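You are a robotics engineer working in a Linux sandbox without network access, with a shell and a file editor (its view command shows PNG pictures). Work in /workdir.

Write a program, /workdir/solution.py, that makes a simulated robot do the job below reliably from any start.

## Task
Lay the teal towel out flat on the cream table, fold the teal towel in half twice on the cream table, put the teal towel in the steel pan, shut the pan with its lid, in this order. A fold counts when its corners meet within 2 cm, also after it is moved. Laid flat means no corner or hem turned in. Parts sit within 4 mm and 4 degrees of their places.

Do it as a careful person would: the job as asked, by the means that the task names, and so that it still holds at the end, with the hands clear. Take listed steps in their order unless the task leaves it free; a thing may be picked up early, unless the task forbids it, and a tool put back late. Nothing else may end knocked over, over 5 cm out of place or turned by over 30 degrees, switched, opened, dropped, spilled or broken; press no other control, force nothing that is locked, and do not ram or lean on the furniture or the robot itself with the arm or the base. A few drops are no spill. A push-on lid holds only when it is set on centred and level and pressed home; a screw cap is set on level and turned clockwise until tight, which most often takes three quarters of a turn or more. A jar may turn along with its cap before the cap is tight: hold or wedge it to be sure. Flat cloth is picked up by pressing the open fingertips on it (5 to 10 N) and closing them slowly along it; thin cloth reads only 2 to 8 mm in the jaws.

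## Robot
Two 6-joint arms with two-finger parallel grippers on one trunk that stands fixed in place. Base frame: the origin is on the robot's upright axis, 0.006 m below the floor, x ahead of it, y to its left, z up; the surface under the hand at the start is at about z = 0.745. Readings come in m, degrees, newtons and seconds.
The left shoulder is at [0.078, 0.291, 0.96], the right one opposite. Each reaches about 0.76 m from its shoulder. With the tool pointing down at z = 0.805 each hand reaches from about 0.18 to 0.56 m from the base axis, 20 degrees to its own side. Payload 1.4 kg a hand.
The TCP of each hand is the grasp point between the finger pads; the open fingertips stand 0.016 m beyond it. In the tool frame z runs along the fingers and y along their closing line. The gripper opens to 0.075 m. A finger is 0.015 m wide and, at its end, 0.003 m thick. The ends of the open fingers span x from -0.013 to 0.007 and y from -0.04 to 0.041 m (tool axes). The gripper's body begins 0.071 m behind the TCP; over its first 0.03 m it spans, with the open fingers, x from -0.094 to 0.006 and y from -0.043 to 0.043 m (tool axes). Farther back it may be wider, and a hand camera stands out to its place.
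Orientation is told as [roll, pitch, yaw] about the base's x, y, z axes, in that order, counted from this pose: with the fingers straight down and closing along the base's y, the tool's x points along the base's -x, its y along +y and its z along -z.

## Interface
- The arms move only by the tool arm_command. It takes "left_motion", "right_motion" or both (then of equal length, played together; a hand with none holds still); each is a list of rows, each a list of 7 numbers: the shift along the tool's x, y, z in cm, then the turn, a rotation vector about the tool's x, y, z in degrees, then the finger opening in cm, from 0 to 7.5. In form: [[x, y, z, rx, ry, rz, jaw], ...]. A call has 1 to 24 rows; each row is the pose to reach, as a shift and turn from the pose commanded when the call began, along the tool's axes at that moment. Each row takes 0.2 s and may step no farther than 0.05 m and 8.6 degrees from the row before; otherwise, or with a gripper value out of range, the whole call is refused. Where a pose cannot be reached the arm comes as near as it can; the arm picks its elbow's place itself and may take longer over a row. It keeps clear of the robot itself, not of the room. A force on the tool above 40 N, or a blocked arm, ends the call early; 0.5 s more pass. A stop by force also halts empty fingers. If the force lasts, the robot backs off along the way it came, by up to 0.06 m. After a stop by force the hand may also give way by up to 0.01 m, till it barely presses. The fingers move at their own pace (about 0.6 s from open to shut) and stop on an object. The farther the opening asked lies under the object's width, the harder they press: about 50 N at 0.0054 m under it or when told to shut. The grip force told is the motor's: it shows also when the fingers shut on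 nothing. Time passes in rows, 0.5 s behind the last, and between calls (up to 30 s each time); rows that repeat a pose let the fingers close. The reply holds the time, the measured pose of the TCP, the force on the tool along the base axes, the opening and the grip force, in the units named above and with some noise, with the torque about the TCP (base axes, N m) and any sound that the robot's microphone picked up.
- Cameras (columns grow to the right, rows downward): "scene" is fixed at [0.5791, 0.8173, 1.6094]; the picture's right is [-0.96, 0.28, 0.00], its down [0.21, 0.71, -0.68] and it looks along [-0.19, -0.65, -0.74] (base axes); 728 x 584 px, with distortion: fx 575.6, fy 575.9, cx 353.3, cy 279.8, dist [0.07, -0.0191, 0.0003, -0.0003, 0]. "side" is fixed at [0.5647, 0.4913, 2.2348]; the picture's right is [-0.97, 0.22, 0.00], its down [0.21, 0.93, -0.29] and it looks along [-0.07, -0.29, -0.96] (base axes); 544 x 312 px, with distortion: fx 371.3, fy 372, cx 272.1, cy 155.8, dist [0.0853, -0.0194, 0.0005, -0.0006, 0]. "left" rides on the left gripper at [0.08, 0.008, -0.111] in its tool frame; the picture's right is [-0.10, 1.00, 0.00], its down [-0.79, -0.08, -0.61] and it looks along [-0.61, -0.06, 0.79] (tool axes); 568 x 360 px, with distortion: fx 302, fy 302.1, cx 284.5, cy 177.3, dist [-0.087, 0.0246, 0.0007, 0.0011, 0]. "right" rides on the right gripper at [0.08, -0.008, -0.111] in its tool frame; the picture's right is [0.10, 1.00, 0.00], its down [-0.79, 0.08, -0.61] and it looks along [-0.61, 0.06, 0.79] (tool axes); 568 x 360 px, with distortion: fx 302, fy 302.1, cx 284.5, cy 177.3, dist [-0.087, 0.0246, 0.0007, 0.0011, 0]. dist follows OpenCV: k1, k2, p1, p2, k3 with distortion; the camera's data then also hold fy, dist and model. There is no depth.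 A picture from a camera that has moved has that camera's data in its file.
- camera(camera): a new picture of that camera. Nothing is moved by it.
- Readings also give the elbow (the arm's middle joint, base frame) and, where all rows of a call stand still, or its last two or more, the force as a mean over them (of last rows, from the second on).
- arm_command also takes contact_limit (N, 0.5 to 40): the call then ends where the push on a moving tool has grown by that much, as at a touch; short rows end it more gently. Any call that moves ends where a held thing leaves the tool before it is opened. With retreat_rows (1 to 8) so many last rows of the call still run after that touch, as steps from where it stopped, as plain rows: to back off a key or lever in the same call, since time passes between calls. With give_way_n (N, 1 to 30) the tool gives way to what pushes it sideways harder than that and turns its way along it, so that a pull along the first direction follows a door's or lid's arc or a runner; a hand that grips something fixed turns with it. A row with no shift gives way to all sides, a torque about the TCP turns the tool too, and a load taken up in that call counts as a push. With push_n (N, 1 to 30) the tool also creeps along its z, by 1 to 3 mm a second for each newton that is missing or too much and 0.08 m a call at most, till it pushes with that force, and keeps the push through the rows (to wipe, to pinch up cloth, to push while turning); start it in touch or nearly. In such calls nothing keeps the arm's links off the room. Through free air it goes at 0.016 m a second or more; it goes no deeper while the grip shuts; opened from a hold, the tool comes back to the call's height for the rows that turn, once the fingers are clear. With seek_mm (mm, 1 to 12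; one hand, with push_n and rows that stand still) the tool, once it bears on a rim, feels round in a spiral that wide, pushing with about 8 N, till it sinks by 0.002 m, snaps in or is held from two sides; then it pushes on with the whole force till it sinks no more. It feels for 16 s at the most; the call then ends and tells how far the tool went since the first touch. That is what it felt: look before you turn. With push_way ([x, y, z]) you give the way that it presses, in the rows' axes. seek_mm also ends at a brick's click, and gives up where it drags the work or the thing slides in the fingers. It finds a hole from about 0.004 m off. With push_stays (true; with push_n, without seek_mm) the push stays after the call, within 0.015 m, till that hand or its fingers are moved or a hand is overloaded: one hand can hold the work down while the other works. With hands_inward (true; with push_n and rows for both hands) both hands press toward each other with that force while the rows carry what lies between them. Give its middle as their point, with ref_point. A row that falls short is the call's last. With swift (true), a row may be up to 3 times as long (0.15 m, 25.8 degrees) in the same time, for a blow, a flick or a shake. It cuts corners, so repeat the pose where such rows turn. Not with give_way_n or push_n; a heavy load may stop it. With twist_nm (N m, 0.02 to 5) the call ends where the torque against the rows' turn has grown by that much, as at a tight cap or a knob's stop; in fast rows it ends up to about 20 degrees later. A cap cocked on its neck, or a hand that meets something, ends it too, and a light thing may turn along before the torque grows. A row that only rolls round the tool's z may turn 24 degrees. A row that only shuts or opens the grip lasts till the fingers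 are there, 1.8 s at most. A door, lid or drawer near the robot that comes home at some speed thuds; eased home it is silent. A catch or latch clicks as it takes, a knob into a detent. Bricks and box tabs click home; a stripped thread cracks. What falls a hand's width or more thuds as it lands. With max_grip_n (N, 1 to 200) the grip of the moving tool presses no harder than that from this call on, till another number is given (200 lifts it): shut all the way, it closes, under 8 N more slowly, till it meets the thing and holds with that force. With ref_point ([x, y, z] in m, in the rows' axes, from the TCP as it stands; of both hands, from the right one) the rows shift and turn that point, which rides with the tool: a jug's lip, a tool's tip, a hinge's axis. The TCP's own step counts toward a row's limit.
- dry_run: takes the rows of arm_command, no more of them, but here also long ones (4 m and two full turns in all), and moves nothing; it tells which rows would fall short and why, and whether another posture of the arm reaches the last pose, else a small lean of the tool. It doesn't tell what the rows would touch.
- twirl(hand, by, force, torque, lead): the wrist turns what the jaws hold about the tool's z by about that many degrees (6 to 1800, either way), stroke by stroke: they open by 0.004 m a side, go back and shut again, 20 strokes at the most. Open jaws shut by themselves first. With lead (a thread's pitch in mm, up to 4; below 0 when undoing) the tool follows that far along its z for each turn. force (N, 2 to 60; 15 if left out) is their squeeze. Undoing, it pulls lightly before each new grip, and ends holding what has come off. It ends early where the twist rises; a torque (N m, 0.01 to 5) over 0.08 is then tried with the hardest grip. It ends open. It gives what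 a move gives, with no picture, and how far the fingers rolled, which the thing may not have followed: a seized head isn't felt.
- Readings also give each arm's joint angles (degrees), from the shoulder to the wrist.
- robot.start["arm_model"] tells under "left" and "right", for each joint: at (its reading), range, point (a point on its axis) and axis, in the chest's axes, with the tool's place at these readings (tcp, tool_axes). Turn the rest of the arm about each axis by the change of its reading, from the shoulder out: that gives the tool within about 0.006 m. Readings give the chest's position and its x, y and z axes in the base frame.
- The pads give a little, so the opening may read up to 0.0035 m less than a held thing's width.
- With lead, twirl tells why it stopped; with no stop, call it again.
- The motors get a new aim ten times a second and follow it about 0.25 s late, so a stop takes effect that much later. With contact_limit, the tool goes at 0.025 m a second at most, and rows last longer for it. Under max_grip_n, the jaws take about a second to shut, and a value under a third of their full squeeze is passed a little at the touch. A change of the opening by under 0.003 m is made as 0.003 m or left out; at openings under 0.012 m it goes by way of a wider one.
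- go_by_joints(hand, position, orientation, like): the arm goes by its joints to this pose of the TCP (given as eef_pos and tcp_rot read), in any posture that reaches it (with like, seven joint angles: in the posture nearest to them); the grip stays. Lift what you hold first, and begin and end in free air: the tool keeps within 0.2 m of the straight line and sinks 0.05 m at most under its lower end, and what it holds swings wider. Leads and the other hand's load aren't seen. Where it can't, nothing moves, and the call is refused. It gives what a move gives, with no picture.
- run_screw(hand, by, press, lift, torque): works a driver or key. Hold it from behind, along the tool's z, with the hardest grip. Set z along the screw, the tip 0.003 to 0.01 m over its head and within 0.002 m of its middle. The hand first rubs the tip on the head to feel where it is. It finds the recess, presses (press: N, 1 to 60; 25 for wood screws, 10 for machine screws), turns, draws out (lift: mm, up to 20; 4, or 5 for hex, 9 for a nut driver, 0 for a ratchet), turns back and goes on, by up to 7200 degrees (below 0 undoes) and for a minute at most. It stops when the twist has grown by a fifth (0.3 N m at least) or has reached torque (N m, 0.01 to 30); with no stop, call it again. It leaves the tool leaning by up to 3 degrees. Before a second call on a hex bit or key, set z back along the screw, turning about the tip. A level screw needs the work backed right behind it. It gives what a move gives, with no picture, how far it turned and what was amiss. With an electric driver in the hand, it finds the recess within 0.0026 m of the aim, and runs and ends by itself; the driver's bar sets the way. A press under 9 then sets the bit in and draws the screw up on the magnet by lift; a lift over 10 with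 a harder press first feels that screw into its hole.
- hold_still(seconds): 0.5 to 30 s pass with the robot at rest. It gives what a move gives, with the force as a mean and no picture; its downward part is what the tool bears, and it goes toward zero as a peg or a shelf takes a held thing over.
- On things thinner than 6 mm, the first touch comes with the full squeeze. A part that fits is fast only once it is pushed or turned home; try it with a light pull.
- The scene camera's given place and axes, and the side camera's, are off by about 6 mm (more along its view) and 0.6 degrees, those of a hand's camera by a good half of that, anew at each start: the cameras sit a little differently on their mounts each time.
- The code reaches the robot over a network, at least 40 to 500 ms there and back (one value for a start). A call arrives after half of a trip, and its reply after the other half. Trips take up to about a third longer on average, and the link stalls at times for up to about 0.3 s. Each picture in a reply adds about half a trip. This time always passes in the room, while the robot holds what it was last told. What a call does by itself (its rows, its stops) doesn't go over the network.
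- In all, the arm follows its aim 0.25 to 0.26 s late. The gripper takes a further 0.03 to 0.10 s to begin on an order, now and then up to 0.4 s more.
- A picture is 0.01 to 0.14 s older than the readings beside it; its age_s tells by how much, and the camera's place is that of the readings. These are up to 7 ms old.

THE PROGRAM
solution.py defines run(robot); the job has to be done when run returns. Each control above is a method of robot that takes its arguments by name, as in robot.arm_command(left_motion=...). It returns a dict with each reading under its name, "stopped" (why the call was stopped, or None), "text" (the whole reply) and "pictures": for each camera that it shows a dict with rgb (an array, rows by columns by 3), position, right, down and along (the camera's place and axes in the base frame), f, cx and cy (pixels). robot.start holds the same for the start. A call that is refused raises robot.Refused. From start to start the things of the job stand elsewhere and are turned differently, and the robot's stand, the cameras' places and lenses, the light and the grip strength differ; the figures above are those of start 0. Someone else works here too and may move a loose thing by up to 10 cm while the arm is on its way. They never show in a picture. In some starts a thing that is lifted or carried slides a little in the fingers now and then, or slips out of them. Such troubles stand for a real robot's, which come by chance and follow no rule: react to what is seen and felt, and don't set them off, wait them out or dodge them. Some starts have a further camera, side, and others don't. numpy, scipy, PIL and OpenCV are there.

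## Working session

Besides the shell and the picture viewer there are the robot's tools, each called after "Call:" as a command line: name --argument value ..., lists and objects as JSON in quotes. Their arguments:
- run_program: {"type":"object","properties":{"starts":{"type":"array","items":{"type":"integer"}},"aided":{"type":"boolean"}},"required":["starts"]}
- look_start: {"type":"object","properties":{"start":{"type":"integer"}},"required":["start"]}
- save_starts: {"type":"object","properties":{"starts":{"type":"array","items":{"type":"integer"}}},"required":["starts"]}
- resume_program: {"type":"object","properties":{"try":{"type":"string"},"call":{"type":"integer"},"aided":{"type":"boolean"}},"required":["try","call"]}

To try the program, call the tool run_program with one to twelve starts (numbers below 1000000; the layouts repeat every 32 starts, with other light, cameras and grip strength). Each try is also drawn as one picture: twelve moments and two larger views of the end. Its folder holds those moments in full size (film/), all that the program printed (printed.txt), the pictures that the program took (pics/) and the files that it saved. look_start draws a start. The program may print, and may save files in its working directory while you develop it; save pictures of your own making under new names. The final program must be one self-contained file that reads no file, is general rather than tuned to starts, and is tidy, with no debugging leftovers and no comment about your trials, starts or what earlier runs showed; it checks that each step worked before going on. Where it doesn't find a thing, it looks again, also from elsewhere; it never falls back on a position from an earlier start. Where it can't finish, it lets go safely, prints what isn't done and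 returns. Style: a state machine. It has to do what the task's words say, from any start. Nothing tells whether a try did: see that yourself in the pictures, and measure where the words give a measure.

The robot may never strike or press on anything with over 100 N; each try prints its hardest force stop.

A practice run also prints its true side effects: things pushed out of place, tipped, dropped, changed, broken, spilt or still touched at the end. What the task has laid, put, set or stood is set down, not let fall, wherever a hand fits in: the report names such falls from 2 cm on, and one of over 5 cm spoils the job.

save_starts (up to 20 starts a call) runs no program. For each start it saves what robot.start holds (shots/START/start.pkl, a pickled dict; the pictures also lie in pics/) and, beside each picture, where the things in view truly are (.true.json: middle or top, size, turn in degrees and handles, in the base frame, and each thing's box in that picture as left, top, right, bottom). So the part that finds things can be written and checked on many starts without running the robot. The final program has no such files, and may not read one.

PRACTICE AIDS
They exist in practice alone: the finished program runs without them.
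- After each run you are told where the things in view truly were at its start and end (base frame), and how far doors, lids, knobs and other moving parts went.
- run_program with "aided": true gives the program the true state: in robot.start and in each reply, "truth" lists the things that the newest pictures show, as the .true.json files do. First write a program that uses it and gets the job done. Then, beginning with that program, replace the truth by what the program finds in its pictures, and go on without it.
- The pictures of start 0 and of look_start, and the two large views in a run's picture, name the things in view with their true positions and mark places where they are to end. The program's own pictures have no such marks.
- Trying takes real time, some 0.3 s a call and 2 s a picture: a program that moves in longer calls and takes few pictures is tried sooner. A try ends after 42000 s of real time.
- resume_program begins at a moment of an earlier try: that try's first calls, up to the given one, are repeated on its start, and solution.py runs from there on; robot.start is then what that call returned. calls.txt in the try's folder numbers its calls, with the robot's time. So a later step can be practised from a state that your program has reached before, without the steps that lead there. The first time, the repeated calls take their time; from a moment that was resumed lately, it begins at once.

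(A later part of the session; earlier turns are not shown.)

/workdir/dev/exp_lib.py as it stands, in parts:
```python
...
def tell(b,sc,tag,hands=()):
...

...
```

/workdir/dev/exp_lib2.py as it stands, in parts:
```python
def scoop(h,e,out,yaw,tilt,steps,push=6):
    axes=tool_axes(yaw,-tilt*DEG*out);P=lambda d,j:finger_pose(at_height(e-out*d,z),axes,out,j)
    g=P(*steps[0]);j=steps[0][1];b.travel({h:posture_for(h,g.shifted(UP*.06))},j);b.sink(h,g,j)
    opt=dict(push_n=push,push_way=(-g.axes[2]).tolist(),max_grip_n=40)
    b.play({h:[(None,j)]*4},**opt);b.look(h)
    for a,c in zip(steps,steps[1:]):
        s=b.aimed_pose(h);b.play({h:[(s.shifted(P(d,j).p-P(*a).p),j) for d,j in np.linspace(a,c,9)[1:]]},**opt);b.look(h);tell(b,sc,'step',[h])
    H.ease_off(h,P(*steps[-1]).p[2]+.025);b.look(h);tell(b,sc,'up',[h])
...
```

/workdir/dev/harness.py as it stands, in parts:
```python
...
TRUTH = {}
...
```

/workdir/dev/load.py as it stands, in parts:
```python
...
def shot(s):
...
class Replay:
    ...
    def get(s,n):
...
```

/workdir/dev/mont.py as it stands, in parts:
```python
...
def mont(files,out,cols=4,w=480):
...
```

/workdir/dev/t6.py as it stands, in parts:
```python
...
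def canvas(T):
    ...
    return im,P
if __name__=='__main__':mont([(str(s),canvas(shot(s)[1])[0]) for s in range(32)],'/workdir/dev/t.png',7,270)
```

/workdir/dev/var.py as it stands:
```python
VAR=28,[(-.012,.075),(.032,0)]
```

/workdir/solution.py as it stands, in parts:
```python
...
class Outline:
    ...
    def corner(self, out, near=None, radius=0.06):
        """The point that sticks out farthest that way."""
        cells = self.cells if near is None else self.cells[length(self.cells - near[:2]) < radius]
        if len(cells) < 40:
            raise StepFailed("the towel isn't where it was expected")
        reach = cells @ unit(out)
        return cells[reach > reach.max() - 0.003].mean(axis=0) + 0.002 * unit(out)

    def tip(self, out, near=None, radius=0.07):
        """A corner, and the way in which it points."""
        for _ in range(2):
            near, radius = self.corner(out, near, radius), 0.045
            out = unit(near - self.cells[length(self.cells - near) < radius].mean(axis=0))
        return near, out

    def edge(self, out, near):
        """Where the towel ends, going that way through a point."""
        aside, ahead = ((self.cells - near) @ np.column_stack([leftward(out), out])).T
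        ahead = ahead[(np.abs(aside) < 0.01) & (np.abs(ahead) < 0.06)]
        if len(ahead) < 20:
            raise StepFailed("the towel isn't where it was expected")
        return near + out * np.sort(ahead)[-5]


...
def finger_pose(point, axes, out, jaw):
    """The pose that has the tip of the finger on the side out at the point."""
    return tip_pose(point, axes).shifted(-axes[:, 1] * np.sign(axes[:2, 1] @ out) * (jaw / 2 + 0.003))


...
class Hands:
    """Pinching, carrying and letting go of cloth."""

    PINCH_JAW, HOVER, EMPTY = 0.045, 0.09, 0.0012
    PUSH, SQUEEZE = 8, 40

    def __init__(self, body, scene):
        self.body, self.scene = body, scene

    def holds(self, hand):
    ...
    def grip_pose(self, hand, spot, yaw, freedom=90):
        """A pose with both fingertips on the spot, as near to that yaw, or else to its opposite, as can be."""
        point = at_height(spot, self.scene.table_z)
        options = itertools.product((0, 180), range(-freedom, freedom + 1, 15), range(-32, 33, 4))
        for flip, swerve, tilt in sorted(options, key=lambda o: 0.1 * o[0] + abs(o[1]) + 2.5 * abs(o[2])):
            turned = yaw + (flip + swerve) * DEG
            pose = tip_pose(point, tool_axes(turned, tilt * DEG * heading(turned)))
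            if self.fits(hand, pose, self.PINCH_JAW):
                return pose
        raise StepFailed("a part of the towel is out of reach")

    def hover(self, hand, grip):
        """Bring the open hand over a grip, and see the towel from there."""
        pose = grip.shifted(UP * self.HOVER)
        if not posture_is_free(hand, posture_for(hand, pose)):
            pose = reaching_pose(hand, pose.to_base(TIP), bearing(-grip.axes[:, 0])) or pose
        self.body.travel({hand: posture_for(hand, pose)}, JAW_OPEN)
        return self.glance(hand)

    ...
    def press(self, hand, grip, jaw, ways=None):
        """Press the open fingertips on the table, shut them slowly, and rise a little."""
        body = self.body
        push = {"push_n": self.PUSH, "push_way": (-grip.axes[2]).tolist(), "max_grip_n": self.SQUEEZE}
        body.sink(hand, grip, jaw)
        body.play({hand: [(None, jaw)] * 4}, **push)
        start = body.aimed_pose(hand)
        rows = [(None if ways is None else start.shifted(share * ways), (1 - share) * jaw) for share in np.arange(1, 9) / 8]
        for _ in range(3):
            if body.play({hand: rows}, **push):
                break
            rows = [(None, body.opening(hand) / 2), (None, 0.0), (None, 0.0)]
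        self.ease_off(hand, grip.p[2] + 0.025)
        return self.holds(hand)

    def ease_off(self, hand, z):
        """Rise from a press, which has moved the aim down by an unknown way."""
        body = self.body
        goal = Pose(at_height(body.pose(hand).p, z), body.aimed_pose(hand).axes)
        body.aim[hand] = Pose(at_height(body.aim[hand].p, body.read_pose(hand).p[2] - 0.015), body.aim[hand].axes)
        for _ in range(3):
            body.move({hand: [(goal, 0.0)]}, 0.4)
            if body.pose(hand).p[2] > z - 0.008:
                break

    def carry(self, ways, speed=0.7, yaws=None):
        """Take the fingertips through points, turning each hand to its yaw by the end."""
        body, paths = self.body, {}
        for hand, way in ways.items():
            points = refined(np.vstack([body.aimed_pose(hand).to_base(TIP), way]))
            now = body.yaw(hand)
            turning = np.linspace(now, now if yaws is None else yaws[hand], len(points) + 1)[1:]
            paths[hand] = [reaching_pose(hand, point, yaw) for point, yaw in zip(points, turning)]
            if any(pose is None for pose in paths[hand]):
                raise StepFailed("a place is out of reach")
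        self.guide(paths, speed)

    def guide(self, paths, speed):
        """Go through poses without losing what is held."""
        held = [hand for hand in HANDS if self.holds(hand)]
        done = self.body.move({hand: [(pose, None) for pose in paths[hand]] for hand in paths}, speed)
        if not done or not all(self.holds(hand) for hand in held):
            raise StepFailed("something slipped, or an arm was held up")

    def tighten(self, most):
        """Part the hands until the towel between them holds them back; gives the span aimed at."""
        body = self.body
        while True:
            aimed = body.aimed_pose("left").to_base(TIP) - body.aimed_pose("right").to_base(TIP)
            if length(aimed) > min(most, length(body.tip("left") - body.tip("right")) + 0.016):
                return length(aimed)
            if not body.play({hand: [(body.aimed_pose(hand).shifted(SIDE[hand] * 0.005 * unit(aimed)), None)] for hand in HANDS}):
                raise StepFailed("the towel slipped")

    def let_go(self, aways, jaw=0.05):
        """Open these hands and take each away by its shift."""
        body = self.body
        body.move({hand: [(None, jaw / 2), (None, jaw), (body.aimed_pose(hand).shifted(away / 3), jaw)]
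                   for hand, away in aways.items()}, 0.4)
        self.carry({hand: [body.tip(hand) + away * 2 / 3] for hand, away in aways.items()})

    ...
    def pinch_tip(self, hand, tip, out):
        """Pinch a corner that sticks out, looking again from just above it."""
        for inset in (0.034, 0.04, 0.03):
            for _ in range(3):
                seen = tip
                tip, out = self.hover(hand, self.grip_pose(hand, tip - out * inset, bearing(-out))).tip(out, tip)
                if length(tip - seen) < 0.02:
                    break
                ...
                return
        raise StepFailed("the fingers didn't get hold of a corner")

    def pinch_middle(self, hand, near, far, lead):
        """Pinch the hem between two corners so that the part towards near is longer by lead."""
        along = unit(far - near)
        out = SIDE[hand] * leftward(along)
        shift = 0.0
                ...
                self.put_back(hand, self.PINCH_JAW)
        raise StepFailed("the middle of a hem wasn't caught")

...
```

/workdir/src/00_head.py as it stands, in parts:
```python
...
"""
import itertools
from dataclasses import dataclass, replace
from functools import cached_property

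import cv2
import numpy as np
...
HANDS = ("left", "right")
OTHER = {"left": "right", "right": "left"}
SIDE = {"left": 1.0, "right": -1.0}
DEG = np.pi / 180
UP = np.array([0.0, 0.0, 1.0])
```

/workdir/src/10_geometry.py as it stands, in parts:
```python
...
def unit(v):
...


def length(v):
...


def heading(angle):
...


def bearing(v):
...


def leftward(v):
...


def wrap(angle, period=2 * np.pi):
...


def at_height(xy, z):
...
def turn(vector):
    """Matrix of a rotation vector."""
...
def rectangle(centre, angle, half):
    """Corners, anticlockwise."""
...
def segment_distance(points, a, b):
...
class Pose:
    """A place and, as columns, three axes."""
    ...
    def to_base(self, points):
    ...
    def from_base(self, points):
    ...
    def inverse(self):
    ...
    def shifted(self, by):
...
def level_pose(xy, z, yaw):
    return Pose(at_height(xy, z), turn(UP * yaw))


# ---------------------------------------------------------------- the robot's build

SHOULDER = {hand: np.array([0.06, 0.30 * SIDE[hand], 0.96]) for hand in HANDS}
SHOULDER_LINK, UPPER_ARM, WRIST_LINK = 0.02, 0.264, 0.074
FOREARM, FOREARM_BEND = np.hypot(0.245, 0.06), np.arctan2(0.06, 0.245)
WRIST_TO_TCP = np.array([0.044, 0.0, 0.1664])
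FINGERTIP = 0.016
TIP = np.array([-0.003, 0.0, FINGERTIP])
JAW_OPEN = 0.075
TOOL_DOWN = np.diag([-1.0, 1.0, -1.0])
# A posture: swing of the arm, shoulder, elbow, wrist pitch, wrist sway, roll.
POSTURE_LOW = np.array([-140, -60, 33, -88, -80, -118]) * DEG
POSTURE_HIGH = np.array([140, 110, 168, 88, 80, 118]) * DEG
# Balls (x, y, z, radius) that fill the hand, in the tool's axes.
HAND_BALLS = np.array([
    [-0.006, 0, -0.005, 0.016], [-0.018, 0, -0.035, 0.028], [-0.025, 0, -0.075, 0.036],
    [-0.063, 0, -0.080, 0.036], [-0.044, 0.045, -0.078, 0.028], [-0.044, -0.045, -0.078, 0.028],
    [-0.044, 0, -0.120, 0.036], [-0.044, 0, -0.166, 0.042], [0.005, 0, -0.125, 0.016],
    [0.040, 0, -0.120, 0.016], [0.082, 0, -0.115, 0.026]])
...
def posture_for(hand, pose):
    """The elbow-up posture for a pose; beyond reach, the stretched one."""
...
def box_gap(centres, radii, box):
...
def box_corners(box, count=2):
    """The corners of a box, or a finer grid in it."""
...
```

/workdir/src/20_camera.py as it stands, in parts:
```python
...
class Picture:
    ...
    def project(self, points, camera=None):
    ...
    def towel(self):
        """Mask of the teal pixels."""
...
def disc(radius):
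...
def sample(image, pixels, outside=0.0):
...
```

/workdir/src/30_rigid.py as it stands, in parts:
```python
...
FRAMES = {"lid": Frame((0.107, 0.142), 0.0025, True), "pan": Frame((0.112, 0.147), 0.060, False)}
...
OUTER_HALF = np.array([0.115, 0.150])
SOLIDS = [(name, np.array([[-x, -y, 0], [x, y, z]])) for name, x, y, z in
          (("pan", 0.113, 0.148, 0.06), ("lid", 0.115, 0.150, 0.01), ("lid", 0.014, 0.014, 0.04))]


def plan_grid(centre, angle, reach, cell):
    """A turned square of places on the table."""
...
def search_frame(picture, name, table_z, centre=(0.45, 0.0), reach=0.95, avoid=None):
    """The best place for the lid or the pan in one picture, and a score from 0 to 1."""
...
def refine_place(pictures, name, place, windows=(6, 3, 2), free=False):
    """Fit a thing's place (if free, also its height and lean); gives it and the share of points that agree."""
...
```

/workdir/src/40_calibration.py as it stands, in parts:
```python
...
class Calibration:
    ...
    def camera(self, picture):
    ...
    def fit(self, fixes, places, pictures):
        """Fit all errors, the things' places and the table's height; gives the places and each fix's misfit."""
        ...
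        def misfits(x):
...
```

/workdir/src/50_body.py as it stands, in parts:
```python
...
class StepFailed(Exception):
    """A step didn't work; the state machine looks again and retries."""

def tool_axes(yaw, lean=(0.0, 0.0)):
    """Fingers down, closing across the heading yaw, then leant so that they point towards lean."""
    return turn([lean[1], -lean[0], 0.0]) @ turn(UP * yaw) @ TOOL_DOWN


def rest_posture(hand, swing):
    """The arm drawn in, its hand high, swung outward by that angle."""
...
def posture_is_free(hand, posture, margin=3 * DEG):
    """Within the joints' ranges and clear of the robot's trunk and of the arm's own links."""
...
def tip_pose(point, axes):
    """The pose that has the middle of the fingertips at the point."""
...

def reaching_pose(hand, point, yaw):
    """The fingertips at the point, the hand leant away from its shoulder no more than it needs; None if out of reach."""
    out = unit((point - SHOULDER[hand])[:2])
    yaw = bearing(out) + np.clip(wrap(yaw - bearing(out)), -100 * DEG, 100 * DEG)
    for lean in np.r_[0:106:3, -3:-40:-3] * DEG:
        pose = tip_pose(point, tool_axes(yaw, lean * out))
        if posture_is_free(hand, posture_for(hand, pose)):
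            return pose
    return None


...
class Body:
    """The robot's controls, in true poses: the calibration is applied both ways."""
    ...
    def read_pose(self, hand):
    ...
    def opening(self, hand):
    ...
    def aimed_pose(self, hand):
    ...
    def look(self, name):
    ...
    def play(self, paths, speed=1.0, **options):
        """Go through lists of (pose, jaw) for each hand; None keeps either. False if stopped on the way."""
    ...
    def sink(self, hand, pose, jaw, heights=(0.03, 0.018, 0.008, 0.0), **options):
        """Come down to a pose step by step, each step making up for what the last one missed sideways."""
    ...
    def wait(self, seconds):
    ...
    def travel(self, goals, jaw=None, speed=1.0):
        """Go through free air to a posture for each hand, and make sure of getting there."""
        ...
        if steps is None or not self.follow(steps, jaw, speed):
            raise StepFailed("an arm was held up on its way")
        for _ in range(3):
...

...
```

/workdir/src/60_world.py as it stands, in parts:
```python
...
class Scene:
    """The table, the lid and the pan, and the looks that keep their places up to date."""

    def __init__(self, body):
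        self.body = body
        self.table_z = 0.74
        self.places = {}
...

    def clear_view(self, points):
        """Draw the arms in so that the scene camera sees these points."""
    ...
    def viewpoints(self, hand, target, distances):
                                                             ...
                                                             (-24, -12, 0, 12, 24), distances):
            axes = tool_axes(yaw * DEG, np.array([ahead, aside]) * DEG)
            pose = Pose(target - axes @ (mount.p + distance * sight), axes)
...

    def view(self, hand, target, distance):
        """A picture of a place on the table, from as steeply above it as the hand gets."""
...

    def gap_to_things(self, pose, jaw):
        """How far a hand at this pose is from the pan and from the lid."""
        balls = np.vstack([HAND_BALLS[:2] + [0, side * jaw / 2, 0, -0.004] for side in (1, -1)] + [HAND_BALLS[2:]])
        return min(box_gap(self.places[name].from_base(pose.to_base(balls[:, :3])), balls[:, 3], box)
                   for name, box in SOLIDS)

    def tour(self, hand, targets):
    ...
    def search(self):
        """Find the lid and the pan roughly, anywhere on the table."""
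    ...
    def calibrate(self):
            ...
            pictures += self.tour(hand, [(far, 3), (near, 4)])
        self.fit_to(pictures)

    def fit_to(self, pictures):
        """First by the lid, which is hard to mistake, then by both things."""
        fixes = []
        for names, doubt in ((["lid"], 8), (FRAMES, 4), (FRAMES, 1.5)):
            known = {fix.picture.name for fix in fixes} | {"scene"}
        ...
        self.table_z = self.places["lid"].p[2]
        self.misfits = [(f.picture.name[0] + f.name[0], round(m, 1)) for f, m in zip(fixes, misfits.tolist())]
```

View /workdir/dev/t.png

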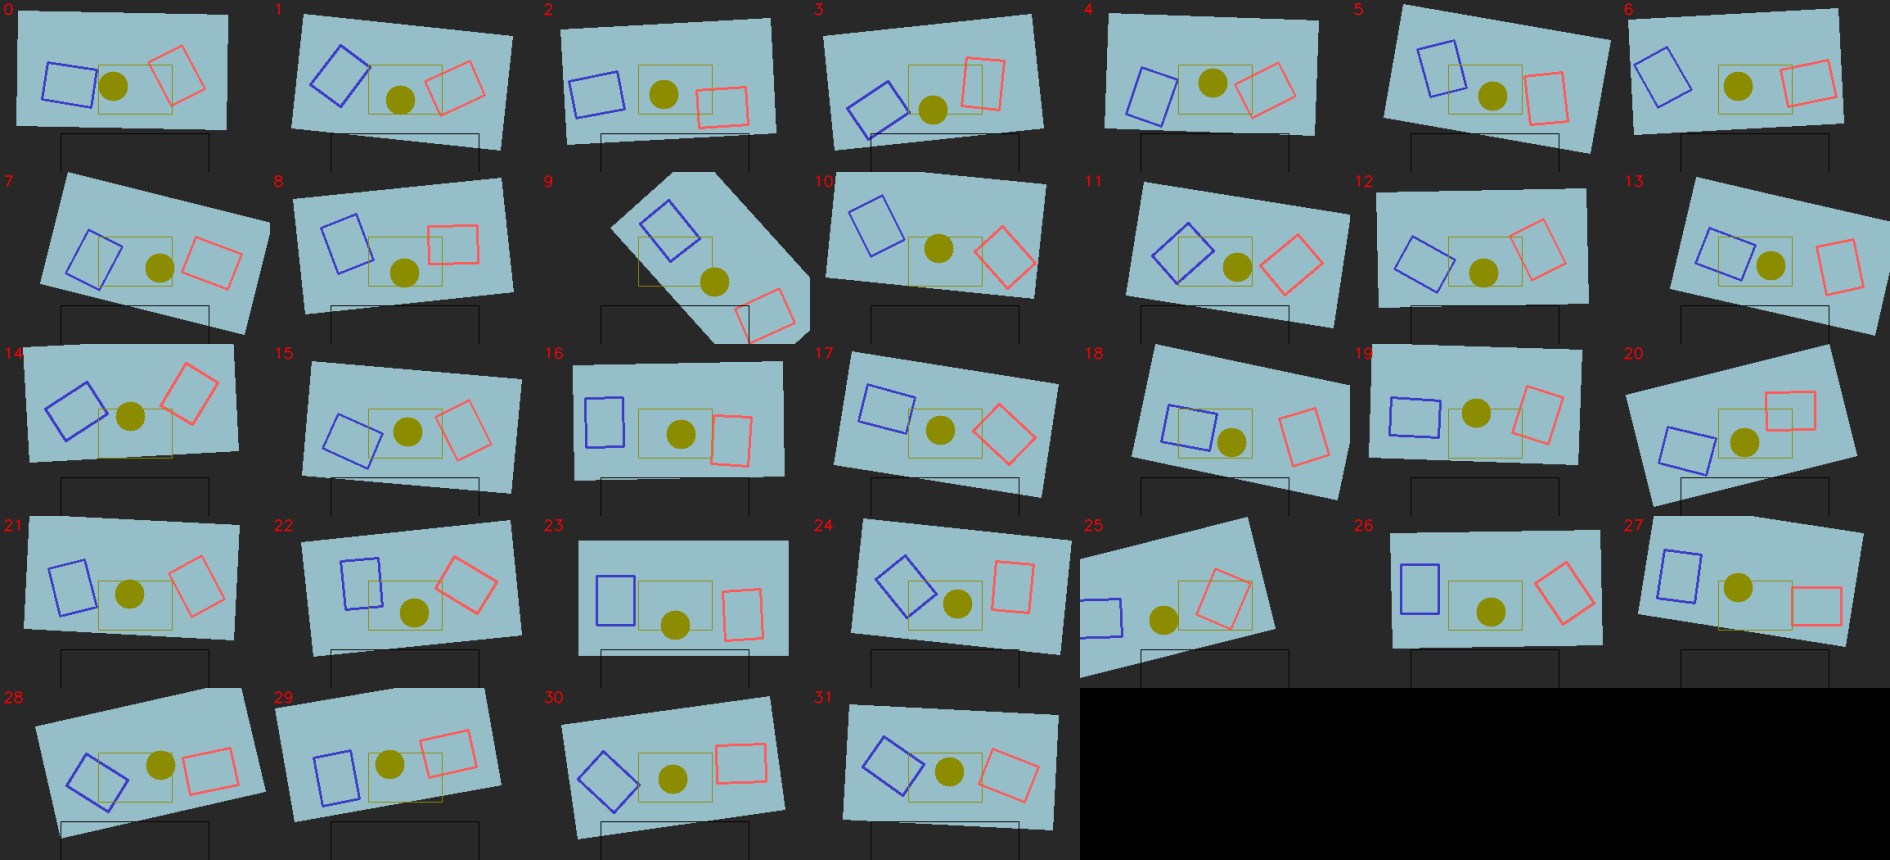

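```bash
cd /workdir && cp -r src dev/src_v0 && python3 - <<'E'
import re
def sub(f,a,b,n=1):
    s=open(f).read();assert a in s,(f,a);open(f,'w').write(s.replace(a,b,n))
sub('src/00_head.py','import itertools\nfrom dataclasses import dataclass, replace\n','import itertools\nfrom collections import Counter\nfrom dataclasses import dataclass\nfrom enum import Enum, auto\n')
sub('src/10_geometry.py','''    return Pose(at_height(xy, z), turn(UP * yaw))
''','''    return Pose(at_height(xy, z), turn(UP * yaw))


def refined(points, count=3):
    """A line through these points, in finer steps and without its first point."""
    return np.vstack([np.linspace(a, b, count + 1)[1:] for a, b in zip(points, points[1:])])


def border(centre, angle, half):
    """Points all round a rectangle."""
    return refined(rectangle(centre, angle, half)[[0, 1, 2, 3, 0]], 10)


def outside(place, half, points):
    """How far points lie outside a rectangle, seen from above; below zero if inside."""
    beyond = np.abs(place.from_base(at_height(points, place.p[2]))[..., :2]) - half
    return length(np.maximum(beyond, 0)) + np.minimum(beyond.max(axis=-1), 0)
''')
sub('src/30_rigid.py','''SOLIDS = [(name, np.array([[-x, -y, 0], [x, y, z]])) for name, x, y, z in
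          (("pan", 0.113, 0.148, 0.06), ("lid", 0.115, 0.150, 0.01), ("lid", 0.014, 0.014, 0.04))]
''','''TABLE_HALF = np.array([0.35, 0.64])
# Boxes that fill the things: the lid's glass and knob, and the pan's four walls.
SOLIDS = {"lid": np.array([[[-0.115, -0.150, 0], [0.115, 0.150, 0.01]], [[-0.014, -0.014, 0], [0.014, 0.014, 0.04]]]),
          "pan": np.array([[[0.110, -0.148, 0], [0.113, 0.148, 0.06]], [[-0.113, -0.148, 0], [-0.110, 0.148, 0.06]],
                           [[-0.113, 0.145, 0], [0.113, 0.148, 0.06]], [[-0.113, -0.148, 0], [0.113, -0.145, 0.06]]])}
''')
open('src/32_table.py','w').write('''

# ---------------------------------------------------------------- finding the table and a place to work

TOWEL_HALF = np.array([0.15, 0.225])


def table_votes(picture, points, places):
    """For each point: 1 if the picture shows the table's colour there, -1 if another, 0 if it can't tell."""
    covered = cv2.dilate(picture.hidden | picture.towel, disc(4))
    pixels = picture.project(points)
    for name, place in places.items():
        corners = place.to_base(np.vstack([box_corners(box) for box in SOLIDS[name]]))
        if picture.camera.from_base(corners)[:, 2].min() > 0.05:
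            cv2.fillConvexPoly(covered, cv2.convexHull(picture.project(corners).astype(np.int32)), 1)
    seen = sample(covered, pixels, 1.0) == 0
    beside = seen & (np.min([outside(place, OUTER_HALF, points) for place in places.values()], axis=0) < 0.06)
    if beside.sum() < 20:
        return np.zeros(seen.shape)
    colour = np.log(sample(picture.smooth, pixels) + 4)
    colour -= np.median(colour[beside], axis=0)
    return seen * np.where((colour.mean(axis=-1) > -0.45) & (np.ptp(colour, axis=-1) < 0.12), 1.0, -1.0)


def find_table(pictures, places):
    """The rectangle that covers most of the table's colour; what is near the robot counts most."""
    z = places["lid"].p[2]
    grid = plan_grid((0.4, 0), 0, 1.0, 0.0125)
    votes = np.clip(sum(table_votes(picture, at_height(grid, z), places) for picture in pictures), -2, 2)
    cells, weights = grid[votes != 0], (votes / (0.3 + length(grid * [1.5, 0.7])) ** 2)[votes != 0]
    middle = (places["lid"].p + places["pan"].p) / 2
    cell, best = 0.005, (-np.inf, None)
    for angle in bearing(places["lid"].p - middle) + np.arange(-140, -40) * DEG:
        frame = level_pose(middle, z, angle)
        counts, steps, _ = np.histogram2d(*frame.from_base(at_height(cells, z))[:, :2].T,
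                                          np.arange(-1.2, 1.2, cell), weights=weights)
        _, top, _, (column, row) = cv2.minMaxLoc(cv2.blur(counts, (2 * TABLE_HALF[::-1] / cell).round().astype(int).tolist()))
        if top > best[0]:
            best = (top, level_pose(frame.to_base([steps[row], steps[column], 0]), z, angle))
    return best[1]


def choose_site(table, pan):
    """Where to spread the towel (x across it, y along it): on the table, clear of the pan, in easy reach."""
    centres = plan_grid((0.45, 0.05), 0, 0.3, 0.01).reshape(-1, 2)
    best = (np.inf, None)
    for yaw in np.arange(-40, 41, 5) * DEG:
        rim = centres[:, None] + border((0, 0), yaw, TOWEL_HALF)
        to_pan, to_edge = outside(pan, OUTER_HALF, rim).min(axis=1), -outside(table, TABLE_HALF, rim).max(axis=1)
        lacks = [(10, 0.035 - to_pan), (1, 0.07 - to_pan), (10, 0.015 - to_edge), (2, 0.04 - to_edge),
                 (5, 0.265 - rim[..., 0].min(axis=1)), (0.3, centres[:, 0] - 0.42), (0.3, np.abs(centres[:, 1] - 0.02))]
        for hand in HANDS:
            hem = centres + SIDE[hand] * TOWEL_HALF[1] * leftward(heading(yaw))
            lacks.append((2, length(hem - SHOULDER[hand][:2]) - 0.43))
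        cost = sum(weight * np.maximum(lack, 0) for weight, lack in lacks) + 0.2 * abs(yaw)
        if cost.min() < best[0]:
            best = (cost.min(), level_pose(centres[cost.argmin()], table.p[2], yaw))
    return best[1]
''')
sub('src/50_body.py','''def tool_axes(yaw, lean=(0.0, 0.0)):
    """Fingers down, closing across the heading yaw, then leant so that they point towards lean."""
    return turn([lean[1], -lean[0], 0.0]) @ turn(UP * yaw) @ TOOL_DOWN
''','''def tool_axes(yaw, lean=0.0, tilt=0.0):
    """Fingers down and closing across the heading yaw; lean points them ahead, tilt to the left."""
    return turn(UP * yaw) @ turn([tilt, 0.0, 0.0]) @ turn([0.0, -lean, 0.0]) @ TOOL_DOWN
''')
sub('src/50_body.py','''def reaching_pose(hand, point, yaw):
    """The fingertips at the point, the hand leant away from its shoulder no more than it needs; None if out of reach."""
    out = unit((point - SHOULDER[hand])[:2])
    yaw = bearing(out) + np.clip(wrap(yaw - bearing(out)), -100 * DEG, 100 * DEG)
    for lean in np.r_[0:106:3, -3:-40:-3] * DEG:
        pose = tip_pose(point, tool_axes(yaw, lean * out))
        if posture_is_free(hand, posture_for(hand, pose)):
            return pose
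    return None
''','''def reaching_pose(hand, point, axes):
    """The fingertips at the point, the hand tipped away from its shoulder no more than it needs to get there."""
    hinge = unit(np.cross(point - SHOULDER[hand], UP))
    for angle in sorted(np.arange(-39, 106, 3) * DEG, key=abs):
        pose = tip_pose(point, turn(angle * hinge) @ axes)
        if posture_is_free(hand, posture_for(hand, pose)):
            return pose
    raise StepFailed("a place is out of reach")
''')
sub('src/60_world.py','tool_axes(yaw * DEG, np.array([ahead, aside]) * DEG)','turn([aside * DEG, -ahead * DEG, 0]) @ tool_axes(yaw * DEG)')
sub('src/60_world.py','''    def gap_to_things(self, pose, jaw):
        """How far a hand at this pose is from the pan and from the lid."""
        balls = np.vstack([HAND_BALLS[:2] + [0, side * jaw / 2, 0, -0.004] for side in (1, -1)] + [HAND_BALLS[2:]])
        return min(box_gap(self.places[name].from_base(pose.to_base(balls[:, :3])), balls[:, 3], box)
                   for name, box in SOLIDS)
''','''    def gap_to_things(self, pose, jaw, names=("lid", "pan")):
        """How far a hand at this pose is from the lid and from the pan."""
        balls = np.vstack([HAND_BALLS[:2] + [0, side * jaw / 2, 0, -0.004] for side in (1, -1)] + [HAND_BALLS[2:]])
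        return min(box_gap(self.places[name].from_base(pose.to_base(balls[:, :3])), balls[:, 3], box)
                   for name in names for box in SOLIDS[name])
''')
sub('src/60_world.py','''        self.fit_to(pictures)

''','''        self.fit_to(pictures)
        self.table = find_table(pictures, self.places)

''')
sub('src/60_world.py','''        fixes = []
        for names''','''        fixes, misfits = [], []
        for names''')
sub('src/60_world.py','''        self.misfits = [(f.picture.name[0] + f.name[0], round(m, 1)) for f, m in zip(fixes, misfits.tolist())]
''','''        agreeing = Counter(fix.picture.name for fix, misfit in zip(fixes, misfits) if misfit < 5)
        if min(agreeing[hand] for hand in HANDS) < 2:
            raise StepFailed("the cameras don't agree")

    def nearer_hand(self, point):
        return min(HANDS, key=lambda hand: length((point[:2] - SHOULDER[hand][:2])))

    def locate(self, name, pictures):
        """Bring a thing's place up to date; False if the pictures don't show it near its last place."""
        known = self.places[name]
        place, share = refine_place(pictures, name, known)
        if share < self.SURE or length(place.p - known.p) > 0.01:
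            for picture in pictures:
                _, rough = search_frame(picture, name, self.table_z, known.p, 0.36)
                if rough is not None:
                    place, share = max((place, share), refine_place(pictures, name, rough, (9, 5, 3)), key=lambda fit: fit[1])
        if share > self.LIKELY:
            self.places[name] = place
        return share > self.LIKELY

    def find(self, name):
        """Look at a thing from close by and, if it isn't there, search for it."""
        for distance in (0.4, 0.55, 0.45):
            centre = self.places[name].p
            if self.locate(name, [self.view(self.nearer_hand(centre), centre, distance)]):
                return self.places[name]
            if distance > 0.5:
                self.search()
        raise StepFailed(f"the {name} wasn't found")

    def overview(self, centre):
        """A picture of the table with the arms out of the way; things that were moved are found anew."""
        around = plan_grid(centre, 0, 0.28, 0.07).reshape(-1, 2)
        rims = [border(place.p, place.yaw, OUTER_HALF)[::5] for place in self.places.values()]
        self.clear_view(at_height(np.vstack([around] + rims), self.table_z))
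        picture = self.body.look("scene")
        for name in FRAMES:
            if not self.locate(name, [picture]):
                self.find(name)
        return picture
''')
sub('src/60_world.py','''places up to date."""

''','''places up to date."""

    SURE, LIKELY = 0.7, 0.5

''')
E
cat > src/35_outline.py <<'E'


# ---------------------------------------------------------------- finding the towel

CLOTH = 0.005


class Outline:
    """Where the towel covers a level plane, as some pictures show it."""

    CELL = 0.002

    def __init__(self, pictures, z, centre, reach, whole=False):
        self.grid = plan_grid(centre, 0, reach, self.CELL)
        teal = bare = np.zeros(self.grid.shape[:2], bool)
        for picture in pictures:
            pixels = picture.project(at_height(self.grid, z))
            covered = sample(picture.towel, pixels) > 0.5
            teal = teal | covered
            bare = bare | (~covered & (sample(picture.hidden, pixels, 1.0) == 0))
        teal &= ~bare
        labels, _ = ndimage.label(cv2.dilate(teal.astype(np.uint8), disc(3)))
        sizes = np.bincount(labels[teal], minlength=labels.max() + 1)
        self.mask = teal & (sizes[labels] >= max(60, sizes.max() * whole))
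        self.cells = self.grid[self.mask]
        self.rim = self.grid[self.mask & ndimage.binary_dilation(bare & ~ndimage.binary_fill_holes(self.mask))]
        self.area = len(self.cells) * self.CELL ** 2
        if len(self.rim) < 10:
            raise StepFailed("the towel wasn't seen")

    def around(self, point, radius):
        return self.cells[length(self.cells - point[:2]) < radius]

    def corner(self, out, near=None, radius=0.06):
        """The point that sticks out farthest that way."""
        cells = self.cells if near is None else self.around(near, radius)
        if len(cells) < 40:
            raise StepFailed("the towel isn't where it was expected")
        reach = cells @ unit(out)
        return cells[reach > reach.max() - 0.003].mean(axis=0) + 0.002 * unit(out)

    def tip(self, out, near=None, radius=0.07):
        """A corner, and the way in which it points."""
        for _ in range(2):
            near, radius = self.corner(out, near, radius), 0.045
            out = unit(near - self.around(near, radius).mean(axis=0))
        return near, out

    def angle_at(self, corner, radius=0.04):
        return 2 * len(self.around(corner, radius)) * (self.CELL / radius) ** 2

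    def edge(self, out, near):
        """Where the towel ends, going that way through a point."""
        aside, ahead = ((self.cells - near) @ np.column_stack([leftward(out), out])).T
        ahead = ahead[(np.abs(aside) < 0.01) & (np.abs(ahead) < 0.06)]
        if len(ahead) < 20:
            raise StepFailed("the towel isn't where it was expected")
        return near + out * np.sort(ahead)[-5]


class Shape:
    """An outline taken as a rectangle. Its corners go by (1 far or -1 near, 1 left or -1 right)."""

    def __init__(self, outline, yaw):
        self.outline = outline
        centre, size, angle = cv2.minAreaRect((1000 * outline.cells).astype(np.float32))
        self.centre, self.size = np.array(centre) / 1000, np.sort(size) / 1000
        self.yaw = yaw + wrap((angle + 90 * (size[0] > size[1])) * DEG - yaw, np.pi)
        self.across, self.along = heading(self.yaw), leftward(heading(self.yaw))
        self.corners = {(i, j): outline.corner(i * self.across + j * self.along)
                        for i, j in ((1, 1), (-1, 1), (-1, -1), (1, -1))}
        self.angles = {key: outline.angle_at(corner) for key, corner in self.corners.items()}
        ring = np.array(list(self.corners.values()))
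        following = np.roll(ring, -1, axis=0)
        self.widths, self.lengths = length(following - ring).reshape(2, 2).T
        self.raggedness = np.percentile(segment_distance(outline.rim[:, None], ring, following).min(axis=1), 99)

    def is_neat(self, folds):
        """Whether this is the towel lying flat, after so many folds."""
        widths, lengths = (((0.278, 0.32), (0.425, 0.475)), ((0.132, 0.168), (0.42, 0.475)),
                           ((0.125, 0.18), (0.2, 0.25)))[folds]
        return (widths[0] < min(self.widths) and self.size[0] < widths[1] + 0.01 and max(self.widths) < widths[1]
                and lengths[0] < min(self.lengths) and max(self.lengths) < lengths[1]
                and max(self.angles.values()) < 112 * DEG and self.raggedness < 0.018)

    def open_hem(self):
        """The long side (1 far, -1 near) that lies best spread out, with both its corners free; None if neither."""
        def flaw(side):
            span = length(self.corners[side, 1] - self.corners[side, -1])
            return max(abs(span - 0.44) / 0.05, *(abs(self.angles[side, j] - 88 * DEG) / (35 * DEG) for j in (1, -1)))

        side = min((-1, 1), key=lambda side: flaw(side) + 0.15 * side)
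        return side if flaw(side) < 1 and self.outline.area > 0.085 else None
E
cat > src/70_cloth.py <<'E'


# ---------------------------------------------------------------- handling cloth

def finger_pose(point, axes, out, jaw):
    """The pose that has the tip of the finger on the side out at the point."""
    return tip_pose(point, axes).shifted(-axes[:, 1] * np.sign(axes[:2, 1] @ out) * (jaw / 2 + 0.003))


@dataclass
class EndGrip:
    """A grip across the end of a folded towel. The left hand takes left ends, the right hand right ends."""
    hand: str
    lean: float

    TILT, DEPTH, FROM_CORNER = 28, 0.032, 0.048

    def axes(self, out_angle, tilt):
        """For an end that points that way; tilt (degrees) points the fingers into the towel."""
        return tool_axes(out_angle - SIDE[self.hand] * np.pi / 2, self.lean, -SIDE[self.hand] * tilt * DEG)

    def closing(self, edge, out, z):
        """The poses in which the fingers begin and finish closing."""
        return [finger_pose(at_height(edge + out * beyond, z), self.axes(bearing(out), self.TILT), out, jaw)
                for beyond, jaw in ((0.012, JAW_OPEN), (-self.DEPTH, 0.0))]


class Hands:
    """Pinching, carrying and letting go of cloth."""

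    PINCH_JAW, HOVER, EMPTY = 0.045, 0.09, 0.0012
    SQUEEZE = 40

    def __init__(self, body, scene):
        self.body, self.scene = body, scene

    def holds(self, hand):
        return self.body.jaw[hand] < self.EMPTY < self.body.opening(hand)

    def fits(self, hand, pose, jaw):
        return (all(posture_is_free(hand, posture_for(hand, pose.shifted(UP * rise))) for rise in (-0.015, 0.04))
                and self.scene.gap_to_things(pose, jaw) > 0.006)

    def grip_pose(self, hand, spot, yaw, freedom=90):
        """A pose with both fingertips on the spot, as near to that yaw, or else to its opposite, as can be."""
        point = at_height(spot, self.scene.table_z)
        options = itertools.product((0, 180), range(-freedom, freedom + 1, 15), range(-32, 41, 4))
        for flip, swerve, lean in sorted(options, key=lambda o: 0.1 * o[0] + abs(o[1]) + 2.5 * abs(o[2])):
            pose = tip_pose(point, tool_axes(yaw + (flip + swerve) * DEG, lean * DEG))
            if self.fits(hand, pose, self.PINCH_JAW):
                return pose
        raise StepFailed("a part of the towel is out of reach")

    def hover(self, hand, grip, height=CLOTH):
        """Bring the open hand over a grip, and see the towel from there."""
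        pose = reaching_pose(hand, grip.to_base(TIP) + UP * self.HOVER, grip.axes)
        self.body.travel({hand: posture_for(hand, pose)}, JAW_OPEN)
        return self.glance(hand, height)

    def glance(self, hand, height=CLOTH):
        return Outline([self.body.look(hand)], self.scene.table_z + height - CLOTH / 2, self.body.tip(hand), 0.3)

    def press(self, hand, grip, jaw, slide=np.zeros(3), force=8):
        """Press the open fingertips on the table, shut them slowly, and rise a little."""
        body = self.body
        push = {"push_n": force, "push_way": (-grip.axes[2]).tolist(), "max_grip_n": self.SQUEEZE}
        body.sink(hand, grip, jaw)
        body.play({hand: [(None, jaw)] * 4}, **push)
        start = body.aimed_pose(hand)
        rows = [(start.shifted(share * slide), (1 - share) * jaw) for share in np.arange(1, 9) / 8]
        for _ in range(3):
            if body.play({hand: rows}, **push):
                break
            rows = [(None, body.opening(hand) / 2), (None, 0.0), (None, 0.0)]
        self.ease_off(hand, grip.p[2] + slide[2] + 0.025)
        return self.holds(hand)

    def ease_off(self, hand, z):
        """Rise from a press, which has moved the aim down by an unknown way."""
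        body = self.body
        goal = Pose(at_height(body.pose(hand).p, z), body.aimed_pose(hand).axes)
        body.aim[hand] = Pose(at_height(body.aim[hand].p, body.read_pose(hand).p[2] - 0.015), body.aim[hand].axes)
        for _ in range(3):
            body.move({hand: [(goal, 0.0)]}, 0.4)
            if body.pose(hand).p[2] > z - 0.008:
                break

    def carrying_pose(self, hand, point, yaw):
        """As near to that yaw as the wrist turns, and higher than the point if a thing is in the way."""
        radial = bearing(point - SHOULDER[hand])
        axes = tool_axes(radial + np.clip(wrap(yaw - radial), -100 * DEG, 100 * DEG))
        for rise in np.arange(0, 0.1, 0.01):
            pose = reaching_pose(hand, point + UP * rise, axes)
            if self.scene.gap_to_things(pose, self.body.jaw[hand]) > 0.005:
                break
        return pose

    def carry(self, ways, speed=0.7, yaws=None):
        """Take the fingertips through points, turning each hand to its yaw by the end."""
        body, paths = self.body, {}
        for hand, way in ways.items():
            points = refined(np.vstack([body.aimed_pose(hand).to_base(TIP), way]))
            now = body.yaw(hand)
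            turning = np.linspace(now, now if yaws is None else yaws[hand], len(points) + 1)[1:]
            paths[hand] = [self.carrying_pose(hand, point, yaw) for point, yaw in zip(points, turning)]
        self.guide(paths, speed)

    def carry_end(self, grip, steps, speed):
        """Take a gripped end through steps of (place, height, way in which the end points, tilt in degrees)."""
        rows = refined(np.array([np.r_[xy, self.scene.table_z + height, angle, tilt] for xy, height, angle, tilt in steps]))
        self.guide({grip.hand: [reaching_pose(grip.hand, row[:3], grip.axes(*row[3:])) for row in rows]}, speed)

    def guide(self, paths, speed):
        """Go through poses without losing what is held."""
        held = [hand for hand in HANDS if self.holds(hand)]
        done = self.body.move({hand: [(pose, None) for pose in paths[hand]] for hand in paths}, speed)
        if not all(self.holds(hand) for hand in held):
            raise StepFailed("something slipped out of the fingers")
        if not done:
            raise StepFailed("an arm was held up")

    def tighten(self, most):
        """Part the hands until the towel between them holds them back; gives the span aimed at."""
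        body = self.body
        while True:
            aimed = body.aimed_pose("left").to_base(TIP) - body.aimed_pose("right").to_base(TIP)
            if length(aimed) > min(most, length(body.tip("left") - body.tip("right")) + 0.016):
                return length(aimed)
            parted = body.play({hand: [(body.aimed_pose(hand).shifted(SIDE[hand] * 0.005 * unit(aimed)), None)] for hand in HANDS})
            if not parted or not all(self.holds(hand) for hand in HANDS):
                raise StepFailed("the towel slipped")

    def let_go(self, aways, jaw=0.05):
        """Open these hands and take each away by its shift."""
        body = self.body
        body.move({hand: [(None, jaw / 2), (None, jaw), (body.aimed_pose(hand).shifted(away / 3), jaw)]
                   for hand, away in aways.items()}, 0.4)
        self.carry({hand: [body.tip(hand) + away * 2 / 3] for hand, away in aways.items()})

    def put_back(self, hands):
        """Lower pinches to the table and spread them out again."""
        body, jaw = self.body, self.PINCH_JAW
        poses = {hand: body.aimed_pose(hand) for hand in hands}
        poses = {hand: pose.shifted(UP * (self.scene.table_z + 0.002 - pose.to_base(TIP)[2])) for hand, pose in poses.items()}
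        body.play({hand: [(pose, None), (None, jaw / 2), (None, jaw)] for hand, pose in poses.items()}, 0.4)
        body.move({hand: [(pose.shifted(UP * 0.04), jaw)] for hand, pose in poses.items()}, 0.4)

    def pinch_tip(self, hand, tip, out):
        """Pinch a corner that sticks out, looking again from just above it."""
        for inset in (0.034, 0.04, 0.03):
            for _ in range(3):
                seen = tip
                tip, out = self.hover(hand, self.grip_pose(hand, tip - out * inset, bearing(-out))).tip(out, tip)
                if length(tip - seen) < 0.02:
                    break
            if self.press(hand, self.grip_pose(hand, tip - out * inset, bearing(-out)), self.PINCH_JAW):
                return
        raise StepFailed("the fingers didn't get hold of a corner")

    def pinch_middle(self, hand, near, far, lead):
        """Pinch the hem between two corners so that the part towards near is longer by lead."""
        along = unit(far - near)
        out = SIDE[hand] * leftward(along)
        shift = 0.0
        for allowed in (0.005, 0.006, 0.008, 0.011):
            outline = self.hover(hand, self.grip_pose(hand, (near + far) / 2 - 0.015 * out, bearing(-out), 0))
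            near, far = outline.corner(out - along, near), outline.corner(out + along, far)
            spot = outline.edge(out, (near + far + along * (lead + shift)) / 2) - 0.017 * out
            if self.press(hand, self.grip_pose(hand, spot, bearing(-out), 0), self.PINCH_JAW):
                outline, tip = self.glance(hand), self.body.tip(hand)[:2]
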